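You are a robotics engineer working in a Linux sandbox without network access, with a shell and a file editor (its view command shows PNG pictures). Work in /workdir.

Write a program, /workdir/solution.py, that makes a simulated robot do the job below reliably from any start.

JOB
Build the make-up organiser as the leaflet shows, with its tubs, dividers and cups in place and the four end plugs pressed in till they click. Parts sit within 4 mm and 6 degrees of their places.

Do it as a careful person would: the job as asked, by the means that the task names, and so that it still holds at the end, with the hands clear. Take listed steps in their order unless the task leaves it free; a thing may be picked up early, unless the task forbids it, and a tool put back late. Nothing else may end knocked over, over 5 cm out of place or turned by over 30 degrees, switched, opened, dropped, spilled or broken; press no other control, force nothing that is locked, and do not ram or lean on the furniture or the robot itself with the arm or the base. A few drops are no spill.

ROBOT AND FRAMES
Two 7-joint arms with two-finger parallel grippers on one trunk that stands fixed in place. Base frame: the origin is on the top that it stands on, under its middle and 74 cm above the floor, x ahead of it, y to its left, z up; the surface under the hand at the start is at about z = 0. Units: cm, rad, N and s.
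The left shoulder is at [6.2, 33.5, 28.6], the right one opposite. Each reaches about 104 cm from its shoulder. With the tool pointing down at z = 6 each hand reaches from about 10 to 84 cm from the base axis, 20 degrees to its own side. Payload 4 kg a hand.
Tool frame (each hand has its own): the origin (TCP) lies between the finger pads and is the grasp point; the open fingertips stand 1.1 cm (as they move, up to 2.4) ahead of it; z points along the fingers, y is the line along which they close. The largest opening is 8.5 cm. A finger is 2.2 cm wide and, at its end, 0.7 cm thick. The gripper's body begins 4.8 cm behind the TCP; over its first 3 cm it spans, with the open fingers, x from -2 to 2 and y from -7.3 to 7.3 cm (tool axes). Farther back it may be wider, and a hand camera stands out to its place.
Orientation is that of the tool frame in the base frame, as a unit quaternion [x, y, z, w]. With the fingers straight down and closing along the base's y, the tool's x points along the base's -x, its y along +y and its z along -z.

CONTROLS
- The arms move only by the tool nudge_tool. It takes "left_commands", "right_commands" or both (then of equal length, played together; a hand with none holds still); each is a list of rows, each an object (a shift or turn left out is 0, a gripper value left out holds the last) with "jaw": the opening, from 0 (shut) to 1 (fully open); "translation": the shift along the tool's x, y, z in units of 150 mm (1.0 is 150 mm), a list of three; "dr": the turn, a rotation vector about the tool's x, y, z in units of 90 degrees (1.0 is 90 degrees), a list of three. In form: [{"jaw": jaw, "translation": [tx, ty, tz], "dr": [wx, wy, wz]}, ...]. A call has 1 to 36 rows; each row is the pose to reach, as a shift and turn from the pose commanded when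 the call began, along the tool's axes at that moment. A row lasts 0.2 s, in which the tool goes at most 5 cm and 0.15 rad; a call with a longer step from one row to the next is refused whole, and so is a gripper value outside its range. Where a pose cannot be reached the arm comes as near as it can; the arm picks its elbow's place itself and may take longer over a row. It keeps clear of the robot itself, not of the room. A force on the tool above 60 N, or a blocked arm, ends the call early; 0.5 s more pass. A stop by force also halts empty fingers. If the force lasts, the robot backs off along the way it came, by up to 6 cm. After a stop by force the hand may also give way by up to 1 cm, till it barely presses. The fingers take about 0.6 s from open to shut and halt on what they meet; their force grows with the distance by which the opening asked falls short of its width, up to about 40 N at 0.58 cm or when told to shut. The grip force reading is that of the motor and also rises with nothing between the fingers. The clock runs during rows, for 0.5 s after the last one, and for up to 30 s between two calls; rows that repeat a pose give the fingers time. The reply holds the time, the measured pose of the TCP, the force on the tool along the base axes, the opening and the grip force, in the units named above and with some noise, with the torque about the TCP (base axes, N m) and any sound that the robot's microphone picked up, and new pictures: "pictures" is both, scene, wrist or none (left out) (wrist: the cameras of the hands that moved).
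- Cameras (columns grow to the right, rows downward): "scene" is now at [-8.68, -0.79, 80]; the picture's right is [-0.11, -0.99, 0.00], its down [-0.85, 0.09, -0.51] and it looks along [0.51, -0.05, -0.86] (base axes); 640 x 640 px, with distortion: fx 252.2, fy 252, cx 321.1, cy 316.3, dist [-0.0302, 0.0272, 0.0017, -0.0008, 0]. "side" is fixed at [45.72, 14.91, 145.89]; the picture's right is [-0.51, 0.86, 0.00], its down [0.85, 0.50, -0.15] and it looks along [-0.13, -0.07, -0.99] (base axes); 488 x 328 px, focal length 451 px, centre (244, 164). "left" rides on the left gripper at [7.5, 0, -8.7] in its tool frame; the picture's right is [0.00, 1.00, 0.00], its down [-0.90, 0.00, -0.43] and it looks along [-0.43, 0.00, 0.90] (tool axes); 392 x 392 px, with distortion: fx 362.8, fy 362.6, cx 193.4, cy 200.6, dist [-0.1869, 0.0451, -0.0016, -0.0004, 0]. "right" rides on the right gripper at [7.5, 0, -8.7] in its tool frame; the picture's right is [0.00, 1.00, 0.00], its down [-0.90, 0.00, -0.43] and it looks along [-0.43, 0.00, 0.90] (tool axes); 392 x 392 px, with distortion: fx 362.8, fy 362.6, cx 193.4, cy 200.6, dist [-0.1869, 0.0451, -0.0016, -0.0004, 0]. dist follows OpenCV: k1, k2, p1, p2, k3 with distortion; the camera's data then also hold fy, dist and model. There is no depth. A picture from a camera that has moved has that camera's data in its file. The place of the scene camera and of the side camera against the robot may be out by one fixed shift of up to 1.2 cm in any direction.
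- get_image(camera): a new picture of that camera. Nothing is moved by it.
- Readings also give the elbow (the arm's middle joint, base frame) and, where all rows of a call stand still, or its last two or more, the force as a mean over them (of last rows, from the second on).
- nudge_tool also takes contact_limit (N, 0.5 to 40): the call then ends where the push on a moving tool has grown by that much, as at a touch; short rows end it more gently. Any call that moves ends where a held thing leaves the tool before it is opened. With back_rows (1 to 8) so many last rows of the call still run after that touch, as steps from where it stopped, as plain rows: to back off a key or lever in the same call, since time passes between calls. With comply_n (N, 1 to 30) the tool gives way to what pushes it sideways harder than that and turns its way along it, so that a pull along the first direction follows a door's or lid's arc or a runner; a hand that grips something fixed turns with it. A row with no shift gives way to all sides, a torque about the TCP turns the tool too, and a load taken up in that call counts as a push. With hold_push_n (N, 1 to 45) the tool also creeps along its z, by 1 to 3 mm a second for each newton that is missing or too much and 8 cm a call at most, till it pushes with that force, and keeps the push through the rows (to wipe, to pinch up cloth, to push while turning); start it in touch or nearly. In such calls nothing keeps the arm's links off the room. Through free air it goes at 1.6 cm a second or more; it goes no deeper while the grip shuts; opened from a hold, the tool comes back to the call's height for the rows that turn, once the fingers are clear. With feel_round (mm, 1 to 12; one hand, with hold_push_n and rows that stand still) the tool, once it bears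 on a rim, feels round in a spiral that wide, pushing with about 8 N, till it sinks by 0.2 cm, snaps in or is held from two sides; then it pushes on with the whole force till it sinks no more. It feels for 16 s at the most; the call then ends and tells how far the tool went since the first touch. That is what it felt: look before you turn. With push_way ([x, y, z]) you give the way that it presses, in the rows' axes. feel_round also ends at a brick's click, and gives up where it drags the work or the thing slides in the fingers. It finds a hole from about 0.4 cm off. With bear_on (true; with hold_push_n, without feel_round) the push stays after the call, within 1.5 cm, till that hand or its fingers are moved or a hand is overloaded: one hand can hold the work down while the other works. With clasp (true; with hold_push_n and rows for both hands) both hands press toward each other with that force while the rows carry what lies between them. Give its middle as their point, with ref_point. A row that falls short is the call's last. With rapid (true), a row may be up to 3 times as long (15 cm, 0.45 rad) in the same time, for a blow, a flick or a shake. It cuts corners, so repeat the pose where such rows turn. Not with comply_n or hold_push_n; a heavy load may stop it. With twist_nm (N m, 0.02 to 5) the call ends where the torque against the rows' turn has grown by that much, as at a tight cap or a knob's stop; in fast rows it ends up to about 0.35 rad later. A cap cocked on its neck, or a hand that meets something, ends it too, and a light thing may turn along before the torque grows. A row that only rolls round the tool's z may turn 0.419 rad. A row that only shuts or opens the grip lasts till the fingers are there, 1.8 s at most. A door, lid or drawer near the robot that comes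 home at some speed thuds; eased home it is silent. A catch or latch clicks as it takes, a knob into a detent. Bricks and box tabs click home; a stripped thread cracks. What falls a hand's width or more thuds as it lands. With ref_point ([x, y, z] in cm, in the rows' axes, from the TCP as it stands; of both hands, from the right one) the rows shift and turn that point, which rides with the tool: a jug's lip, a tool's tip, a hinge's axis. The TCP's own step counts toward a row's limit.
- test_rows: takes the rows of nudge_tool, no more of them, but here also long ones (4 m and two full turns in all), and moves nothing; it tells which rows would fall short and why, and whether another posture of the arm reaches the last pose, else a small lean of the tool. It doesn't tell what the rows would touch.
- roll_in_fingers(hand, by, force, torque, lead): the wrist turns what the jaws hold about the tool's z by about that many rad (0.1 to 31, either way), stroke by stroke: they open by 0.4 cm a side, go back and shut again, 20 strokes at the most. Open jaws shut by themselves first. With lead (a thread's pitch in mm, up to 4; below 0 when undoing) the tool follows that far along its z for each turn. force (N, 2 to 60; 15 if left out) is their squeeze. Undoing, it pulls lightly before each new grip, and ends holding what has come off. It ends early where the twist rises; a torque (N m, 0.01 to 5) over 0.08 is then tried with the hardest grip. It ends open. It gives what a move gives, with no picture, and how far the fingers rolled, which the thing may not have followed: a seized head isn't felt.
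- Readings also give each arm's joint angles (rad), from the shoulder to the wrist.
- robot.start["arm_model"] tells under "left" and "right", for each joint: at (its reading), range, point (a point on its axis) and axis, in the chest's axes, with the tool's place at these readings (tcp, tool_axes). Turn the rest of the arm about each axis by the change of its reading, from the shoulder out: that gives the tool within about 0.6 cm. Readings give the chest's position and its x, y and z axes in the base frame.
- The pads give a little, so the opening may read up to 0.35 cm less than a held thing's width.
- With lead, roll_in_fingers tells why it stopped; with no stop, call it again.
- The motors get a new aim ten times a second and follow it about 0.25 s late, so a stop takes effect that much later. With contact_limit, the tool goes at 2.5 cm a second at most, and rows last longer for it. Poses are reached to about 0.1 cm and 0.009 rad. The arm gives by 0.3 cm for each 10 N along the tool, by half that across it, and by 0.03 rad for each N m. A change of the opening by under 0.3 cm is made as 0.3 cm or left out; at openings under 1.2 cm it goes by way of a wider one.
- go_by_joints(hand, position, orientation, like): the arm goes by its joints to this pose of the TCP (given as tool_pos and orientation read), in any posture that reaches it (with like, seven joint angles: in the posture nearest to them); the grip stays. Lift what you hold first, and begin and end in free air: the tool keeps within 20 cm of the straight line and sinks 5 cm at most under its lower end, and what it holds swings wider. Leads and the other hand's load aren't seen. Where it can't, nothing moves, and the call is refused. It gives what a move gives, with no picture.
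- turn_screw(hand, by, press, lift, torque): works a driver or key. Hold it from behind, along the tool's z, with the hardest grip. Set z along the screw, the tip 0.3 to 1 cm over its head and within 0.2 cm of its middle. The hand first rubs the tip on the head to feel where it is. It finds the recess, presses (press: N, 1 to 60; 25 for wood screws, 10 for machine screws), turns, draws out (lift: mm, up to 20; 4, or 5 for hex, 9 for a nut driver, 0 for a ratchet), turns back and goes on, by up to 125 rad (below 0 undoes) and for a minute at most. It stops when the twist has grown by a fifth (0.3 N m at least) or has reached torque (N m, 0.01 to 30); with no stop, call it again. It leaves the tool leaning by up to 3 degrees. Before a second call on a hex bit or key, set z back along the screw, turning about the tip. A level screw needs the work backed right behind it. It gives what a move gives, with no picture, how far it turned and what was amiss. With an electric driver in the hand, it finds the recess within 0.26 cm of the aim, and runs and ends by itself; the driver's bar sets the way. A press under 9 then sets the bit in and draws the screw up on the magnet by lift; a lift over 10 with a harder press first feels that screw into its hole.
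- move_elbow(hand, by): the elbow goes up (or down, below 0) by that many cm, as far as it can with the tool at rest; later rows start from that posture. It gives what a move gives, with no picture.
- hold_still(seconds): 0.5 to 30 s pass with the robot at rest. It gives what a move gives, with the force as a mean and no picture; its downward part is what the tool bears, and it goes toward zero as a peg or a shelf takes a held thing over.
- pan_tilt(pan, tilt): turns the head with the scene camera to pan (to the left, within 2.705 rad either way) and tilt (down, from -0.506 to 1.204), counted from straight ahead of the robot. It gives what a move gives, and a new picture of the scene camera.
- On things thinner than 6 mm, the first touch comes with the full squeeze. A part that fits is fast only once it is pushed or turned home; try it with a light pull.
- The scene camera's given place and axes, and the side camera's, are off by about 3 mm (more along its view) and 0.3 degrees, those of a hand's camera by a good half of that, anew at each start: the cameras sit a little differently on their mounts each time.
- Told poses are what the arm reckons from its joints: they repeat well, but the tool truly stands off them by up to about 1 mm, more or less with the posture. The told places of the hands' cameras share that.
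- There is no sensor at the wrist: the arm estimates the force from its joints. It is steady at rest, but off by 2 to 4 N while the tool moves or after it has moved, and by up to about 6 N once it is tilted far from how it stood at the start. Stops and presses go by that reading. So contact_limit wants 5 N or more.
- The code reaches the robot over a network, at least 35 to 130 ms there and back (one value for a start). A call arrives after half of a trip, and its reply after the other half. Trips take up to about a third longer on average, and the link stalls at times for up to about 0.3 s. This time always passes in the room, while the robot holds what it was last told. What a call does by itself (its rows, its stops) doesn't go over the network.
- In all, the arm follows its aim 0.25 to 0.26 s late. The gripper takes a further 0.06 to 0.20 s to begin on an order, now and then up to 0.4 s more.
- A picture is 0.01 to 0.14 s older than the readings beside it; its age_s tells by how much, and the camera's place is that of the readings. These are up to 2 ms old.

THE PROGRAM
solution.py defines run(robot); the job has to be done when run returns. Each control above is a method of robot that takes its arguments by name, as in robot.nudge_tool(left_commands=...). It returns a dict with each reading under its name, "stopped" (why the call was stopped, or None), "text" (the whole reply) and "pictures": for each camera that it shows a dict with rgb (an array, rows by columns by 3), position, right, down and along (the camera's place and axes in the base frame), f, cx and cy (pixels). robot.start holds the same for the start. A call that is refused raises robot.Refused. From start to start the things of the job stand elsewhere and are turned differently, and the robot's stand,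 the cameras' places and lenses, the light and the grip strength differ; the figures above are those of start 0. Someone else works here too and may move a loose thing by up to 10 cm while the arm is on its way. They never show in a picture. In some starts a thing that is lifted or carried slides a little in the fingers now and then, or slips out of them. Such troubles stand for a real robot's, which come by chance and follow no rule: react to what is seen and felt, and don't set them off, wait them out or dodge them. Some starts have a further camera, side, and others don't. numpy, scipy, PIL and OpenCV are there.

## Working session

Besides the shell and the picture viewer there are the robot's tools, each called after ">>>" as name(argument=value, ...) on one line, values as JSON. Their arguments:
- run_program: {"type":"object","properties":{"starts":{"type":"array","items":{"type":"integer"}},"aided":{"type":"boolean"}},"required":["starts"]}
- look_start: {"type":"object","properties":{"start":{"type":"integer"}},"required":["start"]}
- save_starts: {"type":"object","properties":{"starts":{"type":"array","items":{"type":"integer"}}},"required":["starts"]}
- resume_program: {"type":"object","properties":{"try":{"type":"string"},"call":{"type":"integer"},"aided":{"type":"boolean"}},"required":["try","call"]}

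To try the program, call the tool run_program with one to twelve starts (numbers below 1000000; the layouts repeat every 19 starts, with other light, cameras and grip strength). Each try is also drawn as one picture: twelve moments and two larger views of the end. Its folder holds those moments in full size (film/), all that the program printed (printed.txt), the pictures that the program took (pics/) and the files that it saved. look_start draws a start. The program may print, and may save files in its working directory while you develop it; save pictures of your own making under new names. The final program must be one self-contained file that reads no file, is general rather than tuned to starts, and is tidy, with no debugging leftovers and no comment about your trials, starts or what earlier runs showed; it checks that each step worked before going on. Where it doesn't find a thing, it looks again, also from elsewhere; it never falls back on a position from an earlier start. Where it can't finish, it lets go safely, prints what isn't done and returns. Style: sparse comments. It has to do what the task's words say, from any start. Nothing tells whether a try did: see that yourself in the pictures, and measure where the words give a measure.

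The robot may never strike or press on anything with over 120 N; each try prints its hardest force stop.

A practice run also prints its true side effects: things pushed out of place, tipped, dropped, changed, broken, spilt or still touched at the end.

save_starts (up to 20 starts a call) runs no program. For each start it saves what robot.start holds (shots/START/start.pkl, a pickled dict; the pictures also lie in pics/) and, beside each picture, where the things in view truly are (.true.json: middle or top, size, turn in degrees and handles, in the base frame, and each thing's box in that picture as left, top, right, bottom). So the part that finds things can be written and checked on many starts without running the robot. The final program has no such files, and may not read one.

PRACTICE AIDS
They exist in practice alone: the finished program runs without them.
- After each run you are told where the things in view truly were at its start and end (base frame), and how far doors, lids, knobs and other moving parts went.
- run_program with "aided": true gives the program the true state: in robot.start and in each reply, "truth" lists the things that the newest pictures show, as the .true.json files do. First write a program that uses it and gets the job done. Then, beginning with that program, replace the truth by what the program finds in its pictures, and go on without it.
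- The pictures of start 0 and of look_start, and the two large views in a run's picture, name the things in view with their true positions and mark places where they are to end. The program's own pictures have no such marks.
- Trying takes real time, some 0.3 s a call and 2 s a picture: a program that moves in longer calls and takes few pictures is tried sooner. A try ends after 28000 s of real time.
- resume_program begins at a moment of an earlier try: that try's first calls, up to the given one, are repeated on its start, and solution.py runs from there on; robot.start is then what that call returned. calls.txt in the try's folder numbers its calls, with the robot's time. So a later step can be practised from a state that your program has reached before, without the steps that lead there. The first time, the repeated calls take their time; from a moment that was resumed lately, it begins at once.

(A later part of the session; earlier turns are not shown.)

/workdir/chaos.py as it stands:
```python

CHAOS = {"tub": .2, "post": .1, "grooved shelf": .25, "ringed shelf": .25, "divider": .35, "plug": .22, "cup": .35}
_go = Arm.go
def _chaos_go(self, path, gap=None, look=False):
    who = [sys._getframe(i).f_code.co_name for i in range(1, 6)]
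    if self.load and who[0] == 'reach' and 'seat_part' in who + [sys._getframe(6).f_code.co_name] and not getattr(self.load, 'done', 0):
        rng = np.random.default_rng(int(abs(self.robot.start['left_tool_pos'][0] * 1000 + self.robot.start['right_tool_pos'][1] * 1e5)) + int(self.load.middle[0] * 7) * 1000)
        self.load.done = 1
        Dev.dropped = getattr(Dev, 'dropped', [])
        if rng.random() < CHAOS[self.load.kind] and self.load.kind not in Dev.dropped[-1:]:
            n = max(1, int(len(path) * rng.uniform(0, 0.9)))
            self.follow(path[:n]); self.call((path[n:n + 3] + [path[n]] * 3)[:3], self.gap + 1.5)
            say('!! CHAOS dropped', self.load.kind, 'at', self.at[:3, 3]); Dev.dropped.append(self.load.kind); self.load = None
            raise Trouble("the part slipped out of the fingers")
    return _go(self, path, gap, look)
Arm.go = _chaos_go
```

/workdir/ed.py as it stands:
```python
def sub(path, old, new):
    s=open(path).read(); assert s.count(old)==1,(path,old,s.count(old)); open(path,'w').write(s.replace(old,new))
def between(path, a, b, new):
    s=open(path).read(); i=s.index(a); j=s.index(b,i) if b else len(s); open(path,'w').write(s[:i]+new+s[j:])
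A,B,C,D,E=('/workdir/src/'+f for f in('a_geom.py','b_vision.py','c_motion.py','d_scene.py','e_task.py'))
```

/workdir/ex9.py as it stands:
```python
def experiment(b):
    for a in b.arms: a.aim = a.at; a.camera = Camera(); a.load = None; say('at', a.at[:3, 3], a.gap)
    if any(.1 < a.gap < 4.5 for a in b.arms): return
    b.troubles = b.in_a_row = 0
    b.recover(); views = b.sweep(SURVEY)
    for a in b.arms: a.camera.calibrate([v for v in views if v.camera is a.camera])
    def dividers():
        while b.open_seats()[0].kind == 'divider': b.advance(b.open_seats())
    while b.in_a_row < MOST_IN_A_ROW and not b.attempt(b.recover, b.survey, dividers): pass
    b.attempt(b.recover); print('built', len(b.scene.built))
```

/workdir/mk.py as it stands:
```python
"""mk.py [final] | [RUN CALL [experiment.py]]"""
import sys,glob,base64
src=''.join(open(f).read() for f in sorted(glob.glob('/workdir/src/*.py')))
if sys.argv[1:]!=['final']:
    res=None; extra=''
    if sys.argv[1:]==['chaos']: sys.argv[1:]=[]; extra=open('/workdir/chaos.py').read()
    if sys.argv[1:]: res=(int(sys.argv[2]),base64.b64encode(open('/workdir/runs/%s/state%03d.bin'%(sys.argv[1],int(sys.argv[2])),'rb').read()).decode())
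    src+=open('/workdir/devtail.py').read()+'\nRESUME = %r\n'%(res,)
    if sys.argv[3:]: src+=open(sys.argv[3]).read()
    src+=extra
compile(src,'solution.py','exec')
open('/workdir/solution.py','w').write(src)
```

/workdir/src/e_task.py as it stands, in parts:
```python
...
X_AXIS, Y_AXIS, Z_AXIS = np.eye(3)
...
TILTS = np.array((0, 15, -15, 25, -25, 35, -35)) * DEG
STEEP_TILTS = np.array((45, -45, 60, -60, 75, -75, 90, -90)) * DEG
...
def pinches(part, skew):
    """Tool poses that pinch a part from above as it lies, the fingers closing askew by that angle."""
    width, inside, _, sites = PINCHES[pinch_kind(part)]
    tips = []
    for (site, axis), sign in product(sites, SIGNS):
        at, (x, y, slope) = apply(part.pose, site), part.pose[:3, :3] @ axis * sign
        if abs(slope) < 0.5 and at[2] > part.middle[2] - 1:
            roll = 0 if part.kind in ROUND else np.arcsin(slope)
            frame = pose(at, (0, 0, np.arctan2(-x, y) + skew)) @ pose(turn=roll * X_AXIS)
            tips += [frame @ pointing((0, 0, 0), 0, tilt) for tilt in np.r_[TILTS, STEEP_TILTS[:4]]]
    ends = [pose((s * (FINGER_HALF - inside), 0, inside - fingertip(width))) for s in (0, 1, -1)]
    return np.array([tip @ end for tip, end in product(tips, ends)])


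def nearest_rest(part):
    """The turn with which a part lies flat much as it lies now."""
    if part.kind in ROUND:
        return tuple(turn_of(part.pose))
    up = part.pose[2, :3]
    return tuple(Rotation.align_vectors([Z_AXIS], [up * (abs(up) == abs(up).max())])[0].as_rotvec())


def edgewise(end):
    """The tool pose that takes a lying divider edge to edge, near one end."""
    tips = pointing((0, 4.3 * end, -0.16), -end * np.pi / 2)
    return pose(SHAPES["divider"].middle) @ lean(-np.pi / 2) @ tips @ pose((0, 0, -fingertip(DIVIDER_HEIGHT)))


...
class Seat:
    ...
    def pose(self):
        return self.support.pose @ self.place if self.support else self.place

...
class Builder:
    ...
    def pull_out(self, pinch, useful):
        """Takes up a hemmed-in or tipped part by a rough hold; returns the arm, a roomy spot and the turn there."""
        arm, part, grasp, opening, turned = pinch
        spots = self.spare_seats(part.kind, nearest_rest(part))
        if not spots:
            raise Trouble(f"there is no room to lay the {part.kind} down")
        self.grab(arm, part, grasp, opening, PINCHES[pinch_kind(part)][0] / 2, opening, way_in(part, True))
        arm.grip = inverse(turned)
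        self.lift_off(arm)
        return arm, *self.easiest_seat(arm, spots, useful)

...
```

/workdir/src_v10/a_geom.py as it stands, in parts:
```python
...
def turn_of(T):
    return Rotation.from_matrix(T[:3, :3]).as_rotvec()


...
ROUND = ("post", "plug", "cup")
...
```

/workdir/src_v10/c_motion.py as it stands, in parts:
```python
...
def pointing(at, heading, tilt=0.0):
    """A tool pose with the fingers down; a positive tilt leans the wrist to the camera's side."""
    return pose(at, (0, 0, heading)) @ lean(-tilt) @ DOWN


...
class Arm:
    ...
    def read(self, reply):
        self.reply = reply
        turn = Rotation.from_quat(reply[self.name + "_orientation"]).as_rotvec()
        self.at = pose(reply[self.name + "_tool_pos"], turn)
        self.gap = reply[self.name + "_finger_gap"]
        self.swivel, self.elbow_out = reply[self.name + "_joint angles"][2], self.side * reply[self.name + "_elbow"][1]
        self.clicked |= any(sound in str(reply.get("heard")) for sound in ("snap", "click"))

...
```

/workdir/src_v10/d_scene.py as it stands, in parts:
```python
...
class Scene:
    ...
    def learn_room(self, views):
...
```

View /workdir/v/o.png

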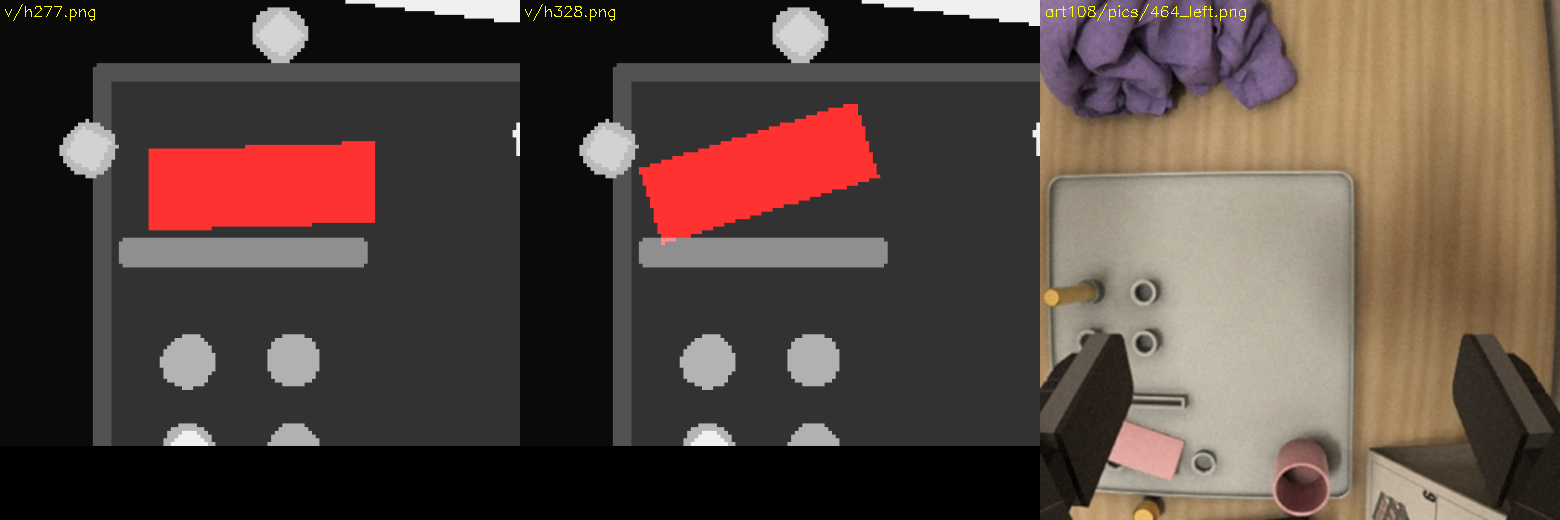

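```bash
cd /workdir && python - <<'E'
from ed import *
sub(E,'''            frame = pose(at, (0, 0, np.arctan2(-x, y) + skew)) @ pose(turn=roll * X_AXIS)
            tips += [frame @ pointing((0, 0, 0), 0, tilt) for tilt in np.r_[TILTS, STEEP_TILTS[:4]]]
''','''            # at the low edge of a propped divider, a finger that leans with it would meet the floor
            for share in (1, 0.5, 0) if part.kind == "divider" and abs(roll) > 0.1 else (1,):
                frame = pose(at, (0, 0, np.arctan2(-x, y) + skew)) @ pose(turn=share * roll * X_AXIS)
                deeper = (1 - share) * abs(roll) * width / 2
                tips += [frame @ pointing((0, 0, -deeper), 0, tilt) for tilt in np.r_[TILTS, STEEP_TILTS[:4]]]
''')
between(E,'def nearest_rest','def edgewise','''def nearest_rest(part, grasp):
    """The turn with which a pinched part is laid down much as it lies now: a tub flat, a divider with level pads."""
    if part.kind in ROUND:
        return tuple(turn_of(part.pose))
    up, across = part.pose[2, :3], grasp[:3, 1]
    up = up * (abs(up) == abs(up).max()) if part.kind == "tub" else up - across * (up @ across)
    return tuple(Rotation.align_vectors([Z_AXIS], [up])[0].as_rotvec())


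''')
sub(E,'nearest_rest(part))','nearest_rest(part, turned))')
s=open('ex9.py').read().replace("    def dividers():","    t = Scene(); t.learn_room(views); b.scene.rings = t.rings\n    def dividers():")
open('ex9.py','w').write(s)
E
python mk.py 034_start51 194 ex9.py
```

```text
(no output)
```

>>> resume_program(try="051_start108", call=306)

```text
start 108: the program ran to its end; ended at 1844 s after 392 calls; force stops 0; side effects: none; picture: runs/053_start108/film.png
truly, at the start (base frame, cm): rack base middle [44.3, 7.8, 1.3], turned -83.0 degrees; grooved shelf middle [52.1, 40.4, 2.0], turned -93.0 degrees; ringed shelf middle [45.9, -38.4, 2.0], turned -2.0 degrees; rack post middle [28.2, 37.3, 4.8], turned -90.0 degrees; rack post middle [28.2, 42.1, 4.8], turned -90.0 degrees; rack post middle [33.8, 37.3, 4.8], turned -90.0 degrees; rack post middle [33.8, 42.1, 4.8], turned -90.0 degrees; little tub middle [31.0, 48.7, 2.5], turned -90.0 degrees; brush cup middle [48.5, 25.3, 3.5], turned -90.0 degrees; shelf divider middle [31.0, 31.5, 2.6], turned -90.0 degrees; rack post middle [25.9, -24.3, 4.8], turned -98.0 degrees; rack post middle [25.3, -29.0, 4.8], turned -98.0 degrees; rack post middle [31.5, -25.0, 4.8], turned -98.0 degrees; rack post middle [30.8, -29.8, 4.8], turned -98.0 degrees; little tub middle [27.2, -35.9, 2.5], turned -98.0 degrees; brush cup middle [44.6, -15.1, 3.5], turned 73.0 degrees
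truly, at the end (base frame, cm): rack base middle [44.3, 7.7, 1.3], turned -82.0 degrees; grooved shelf middle [44.3, 7.7, 9.6], turned -82.0 degrees; ringed shelf middle [45.9, -38.4, 2.0], turned -2.0 degrees; rack post middle [27.3, 40.7, 4.8], turned -90.0 degrees; rack post middle [48.2, 18.1, 5.1], turned -81.0 degrees; rack post middle [40.3, -2.8, 5.1], turned 158.0 degrees; little tub middle [43.8, 11.7, 2.8], turned 98.0 degrees; brush cup middle [47.4, 23.7, 3.5], turned -91.0 degrees; shelf divider middle [30.4, 26.4, 1.2], turned -99.0 degrees; rack post middle [25.9, -24.3, 4.8], turned -98.0 degrees; rack post middle [25.3, -29.0, 4.8], turned -98.0 degrees; rack post middle [30.8, -29.8, 4.8], turned -98.0 degrees; little tub middle [44.9, 3.5, 2.8], turned -82.0 degrees; brush cup middle [44.6, -15.1, 3.5], turned 73.0 degrees; shelf divider middle [43.8, 11.1, 11.8], turned 98.0 degrees; end plug middle [21.7, 25.4, 1.3], turned -20.0 degrees
#291 Trouble: the fingers missed the divider.
#338 Trouble: the fingers met something at the divider.
#378 Trouble: the fingers met something at the divider.
#420 Trouble: the fingers met something at the divider.
#462 Trouble: the fingers met something at the divider.
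#504 Trouble: the fingers met something at the divider.
#544 Trouble: the fingers met something at the divider.
#585 Trouble: the fingers met something at the divider.
#586 built 9
#586 calls 586 real 741 s
```

```bash
cd /workdir && python mk.py final; grep -n "^at\|job\|found v\|==\|!!\|passed its limit\|heard" runs/053_start108/log.txt | cut -c1-190
```

```text
1:at [32.   26.64 13.8 ] 8.47
2:at [ 45.01 -42.99  31.99] 8.5
3:== recover after call 194
25:== recover after call 215
49:   found v220-235 on None: pos69[ 26.  -24.3   4.7] DOUBT div69[32.  28.   1.3]/107 div68[32.  28.   1.3]/108 div65[32.  27.9  0.7]/90 MISSING ['divider']
65:   found v241-250 on None: div72[32.  27.9  1.2]/73 DOUBT  MISSING []
66:== divider after call 250
67:   job right div61[ 29.4 -18.9   2.6] tilt 15 in part 15 open 1.7 pick
98:== divider after call 276
99:   job left div72[32.  27.9  1.3]/73 tilt 17 in part 88 open 7.4 pull_out
115:!! Trouble: the fingers missed the divider.
116:== recover after call 291
143:   found v299-315 on None: cup74[47.5 23.7  3.5] pos71[27.4 40.7  4.7] DOUBT div69[30.4 26.5  0.7]/90 div68[30.5 26.6  1.1]/105 div67[30.5 26.6  1. ]/105 MISSING ['divider']
163:   found v320-334 on None: div67[30.5 26.5  1.2]/74 DOUBT  MISSING []
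164:== divider after call 334
165:   job left div67[30.5 26.5  1.2]/74 tilt 15 in part 79 open 6.2 pull_out
170:!! Trouble: the fingers met something at the divider.
171:== recover after call 338
191:   found v341-355 on None:  DOUBT div69[30.4 26.5  0.7]/90 div68[30.5 26.6  1.1]/105 div68[30.5 26.6  1. ]/105 MISSING ['divider']
212:   found v361-375 on None: div67[30.5 26.5  1.2]/74 DOUBT  MISSING []
213:== divider after call 375
214:   job left div67[30.5 26.5  1.2]/74 tilt 25 in part 82 open 6.2 pull_out
218:!! Trouble: the fingers met something at the divider.
219:== recover after call 378
240:   found v381-396 on None:  DOUBT div69[30.5 26.6  1.1]/105 div69[30.4 26.5  0.7]/90 div68[30.5 26.6  1.1]/105 MISSING ['divider']
261:   found v401-416 on None: div75[30.5 26.5  1.1]/75 DOUBT  MISSING []
262:== divider after call 416
263:   job left div75[30.5 26.5  1.3]/75 tilt 17 in part 86 open 6.2 pull_out
268:!! Trouble: the fingers met something at the divider.
269:== recover after call 420
289:   found v423-437 on None:  DOUBT div70[30.4 26.5  0.7]/90 div69[30.5 26.5  1.1]/105 div68[30.5 26.6  1.1]/105 MISSING ['divider']
310:   found v443-457 on None: div66[30.5 26.5  1.2]/74 DOUBT  MISSING []
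311:== divider after call 457
312:   job left div66[30.5 26.5  1.2]/74 tilt 15 in part 82 open 7.4 pull_out
318:!! Trouble: the fingers met something at the divider.
319:== recover after call 462
341:   found v465-481 on None:  DOUBT div69[30.4 26.5  0.7]/90 div67[30.5 26.6  1.1]/105 div67[30.5 26.6  1. ]/105 MISSING ['divider']
362:   found v487-501 on None: div67[30.5 26.5  1.2]/74 DOUBT  MISSING []
363:== divider after call 501
364:   job left div67[30.5 26.5  1.3]/74 tilt 15 in part 75 open 5.5 pull_out
368:!! Trouble: the fingers met something at the divider.
369:== recover after call 504
389:   found v507-521 on None:  DOUBT div69[30.4 26.5  0.7]/90 div69[30.5 26.5  1.2]/105 div68[30.5 26.5  1.1]/105 MISSING ['divider']
409:   found v526-540 on None: div67[30.5 26.5  1.2]/74 DOUBT  MISSING []
410:== divider after call 540
411:   job left div67[30.5 26.5  1.3]/74 tilt 17 in part 86 open 6.2 pull_out
416:!! Trouble: the fingers met something at the divider.
417:== recover after call 544
437:   found v547-561 on None:  DOUBT div69[30.4 26.4  0.7]/90 div68[30.5 26.5  1.1]/106 div68[30.5 26.5  1.1]/106 MISSING ['divider']
458:   found v567-581 on None: div68[30.4 26.4  1.2]/74 DOUBT  MISSING []
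459:== divider after call 581
460:   job left div68[30.4 26.4  1.3]/74 tilt 17 in part 86 open 6.2 pull_out
465:!! Trouble: the fingers met something at the divider.
466:== recover after call 585
468:!! built 9
469:!! calls 586 real 741 s
```

```bash
cd /workdir && diff -ru src_v10 src; ls runs | tail -5; wc -l src/*.py
```

```text
diff -ru src_v10/e_task.py src/e_task.py
--- src_v10/e_task.py	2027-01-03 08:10:30.710845950 +0000
+++ src/e_task.py	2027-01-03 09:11:55.215623617 +0000
@@ -38,7 +38,7 @@
            "plug": (2.9, 0.55, 0, [((0, 0, z), Y_AXIS) for z in (0.6, 1.5, 1.9)]
                     + [((0, 0, 1.5), axis) for axis in ANY_AXIS]),
            "cup": (5.0, 1.0, 15, [((0, 0, z), Y_AXIS) for z in (1.5, 3, 4.5)]),
-           "divider": (4.2, 0.13, 30, [((0, y, 2.1), Z_AXIS) for y in (0, 2.5, -2.5, 5, -5)]),
+           "divider": (4.2, 0.13, 30, [((0, y, 2.1), Z_AXIS) for y in (0, 2.2, -2.2, 4.2, -4.2)]),
            "tub": (0.25, 1.0, 30, [site for s, a in product(SIGNS, (0, 1, -1))
                                    for site in (((1.2 * a, s * 4.37, 3), Y_AXIS), ((s * 3.47, 2 * a, 3), X_AXIS))]),
            "tipped tub": (3.95, 1.0, 15, [((x, y, 2), Z_AXIS) for x, y in product((0, 3, -3), (0, 2, -2, 3.9, -3.9))
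@@ -89,18 +89,22 @@
         at, (x, y, slope) = apply(part.pose, site), part.pose[:3, :3] @ axis * sign
         if abs(slope) < 0.5 and at[2] > part.middle[2] - 1:
             roll = 0 if part.kind in ROUND else np.arcsin(slope)
-            frame = pose(at, (0, 0, np.arctan2(-x, y) + skew)) @ pose(turn=roll * X_AXIS)
-            tips += [frame @ pointing((0, 0, 0), 0, tilt) for tilt in np.r_[TILTS, STEEP_TILTS[:4]]]
+            # at the low edge of a propped divider, a finger that leans with it would meet the floor
+            for share in (1, 0.5, 0) if part.kind == "divider" and abs(roll) > 0.1 else (1,):
+                frame = pose(at, (0, 0, np.arctan2(-x, y) + skew)) @ pose(turn=share * roll * X_AXIS)
+                deeper = (1 - share) * abs(roll) * width / 2
+                tips += [frame @ pointing((0, 0, -deeper), 0, tilt) for tilt in np.r_[TILTS, STEEP_TILTS[:4]]]
     ends = [pose((s * (FINGER_HALF - inside), 0, inside - fingertip(width))) for s in (0, 1, -1)]
     return np.array([tip @ end for tip, end in product(tips, ends)])
 
 
-def nearest_rest(part):
-    """The turn with which a part lies flat much as it lies now."""
+def nearest_rest(part, grasp):
+    """The turn with which a pinched part is laid down much as it lies now: a tub flat, a divider with level pads."""
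     if part.kind in ROUND:
         return tuple(turn_of(part.pose))
-    up = part.pose[2, :3]
-    return tuple(Rotation.align_vectors([Z_AXIS], [up * (abs(up) == abs(up).max())])[0].as_rotvec())
+    up, across = part.pose[2, :3], grasp[:3, 1]
+    up = up * (abs(up) == abs(up).max()) if part.kind == "tub" else up - across * (up @ across)
+    return tuple(Rotation.align_vectors([Z_AXIS], [up])[0].as_rotvec())
 
 
 def edgewise(end):
@@ -179,7 +183,7 @@
 SURVEY = [(x, y, -90, -25) for x, y in ((30, 41), (48, 42), (46, 23), (42, 5), (28, 5), (30, 23))]
 WIDER_SURVEY = [(34, 48, 180, 0), (38, 28, 180, 0), (36, 8, 180, 0), (46, 4, 180, -10), (38, 14, -90, 0),
                 (50, 30, -135, -25), (48, 44, 135, -10), (36, 42, 110, 0)]
-MOST_TROUBLES, MOST_IN_A_ROW = 20, 6
+MOST_TROUBLES, MOST_IN_A_ROW = 25, 12
 
 
 class Builder:
@@ -371,6 +375,10 @@
 
     # ------------------------------------------------------------ planning
 
+    def variety(self, shape=None):
+        """Random costs, so that a way that keeps failing gives place to others."""
+        return min(self.in_a_row, 6) * self.dice.random(shape)
+
     def best_put(self, arm, grasp, seat, terrain, points):
         """The cost of seating a part that is so held, and the part's turn there."""
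         place = raised(seat.pose, PLUG_PROUD) if seat.kind == "plug" and seat.support else seat.pose
@@ -397,7 +405,7 @@
                 roll = 0.35 if part.kind in ROUND else 0.85
                 costs = [strain(shift @ part.pose @ group, arm, terrain, points, roll) for shift in way_in(part)]
                 costs = np.max(costs, 0) + (handicap + crossing + later)
-                for i, cost in enumerate(costs + self.in_a_row * self.dice.random(len(costs))):
+                for i, cost in enumerate(costs + self.variety(len(costs))):
                     way = n, 0 if part.kind in ROUND else i
                     if cost < picks.get(way, [np.inf])[0]:
                         picks[way] = cost, part, group[i]
@@ -423,7 +431,7 @@
                 tools, opening = pinches(part, skew), width / np.cos(skew) + 2 * FINGER_HALF * abs(np.tan(skew)) + play
                 costs = strain(tools, arm, terrain, hand_points(opening), 0.5) + 3 * abs(skew) - 2 * play
                 costs += 0.2 * np.linalg.norm(tools[:, :2, 3] - part.middle[:2], axis=1)
-                costs += self.in_a_row * self.dice.random(len(tools))
+                costs += self.variety(len(tools))
                 grasp, turned = inverse(part.pose) @ [tools[costs.argmin()], pinches(part, 0)[costs.argmin()]]
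                 options.append((costs.min(), arm, part, grasp, opening, turned))
         cost, *pinch = min(options, key=lambda option: option[0], default=[np.inf])
@@ -445,7 +453,7 @@
         """The easiest hold on a lying divider by its edges: arm, part and grasp."""
         points, picks = hand_points(DIVIDER_HEIGHT + PLAY), list(product(self.arms, parts, map(edgewise, SIGNS)))
         costs = [strain(np.array([part.pose @ grasp]), arm, self.terrain(arm, part), points, 0.6)[0]
-                 + 4 * ramp(-arm.side * part.middle[1], 0, 25) + self.in_a_row * self.dice.random()
+                 + 4 * ramp(-arm.side * part.middle[1], 0, 25) + self.variety()
                  for arm, part, grasp in picks]
         return picks[np.argmin(costs)] if min(costs) < np.inf else None
 
@@ -489,13 +497,13 @@
         views.append(self.travel(arm, raised(entry, max(over, 0)), opening, True))
         self.locate(part, views, 0.4, 0.68 * score)
         untouched = all(arm.feel(shift @ part.pose @ grasp, 0.45, 8) for shift in shifts)
+        self.scene.forget(part)  # even a miss may shift it
         if not untouched and (arm.at - part.pose @ grasp)[2, 3] > 0.3:
             raise Trouble(f"the fingers met something at the {part.kind}")
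         arm.jaws(0)
         if not least < arm.gap < most:
             arm.jaws(opening)
             raise Trouble(f"the fingers missed the {part.kind}")
-        self.scene.forget(part)
         centred = pose((inverse(arm.at) @ part.pose @ grasp)[:3, 3] * (1, 0, 1))
         arm.load, arm.grip, arm.origin = part, centred @ inverse(grasp), part.pose
 
@@ -590,7 +598,7 @@
         costs = np.array([strain(pose((0, 0, 0.5)) @ tools, arm, self.terrain(arm, plug), hand_points(0))
                           + [15 * abs(T[2, 0]) + 0.1 * angle_between(arm.aim, T) for T in tools]
                           + 2 * (distance(arm.aim, plug.pose) > 20) for arm in self.arms])
-        costs += self.in_a_row * self.dice.random(costs.shape)
+        costs += self.variety(costs.shape)
         which, best = np.unravel_index(costs.argmin(), costs.shape)
         arm, tool = self.arms[which], tools[best]
         self.travel(arm, raised(tool, 2.2), 0)
@@ -649,7 +657,7 @@
     def pull_out(self, pinch, useful):
         """Takes up a hemmed-in or tipped part by a rough hold; returns the arm, a roomy spot and the turn there."""
         arm, part, grasp, opening, turned = pinch
-        spots = self.spare_seats(part.kind, nearest_rest(part))
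+        spots = self.spare_seats(part.kind, nearest_rest(part, turned))
         if not spots:
             raise Trouble(f"there is no room to lay the {part.kind} down")
         self.grab(arm, part, grasp, opening, PINCHES[pinch_kind(part)][0] / 2, opening, way_in(part, True))
051_start109
051_start110
051_start111
052_start108
053_start108
   284 src/a_geom.py
   481 src/b_vision.py
   233 src/c_motion.py
   239 src/d_scene.py
   780 src/e_task.py
  2017 total
```

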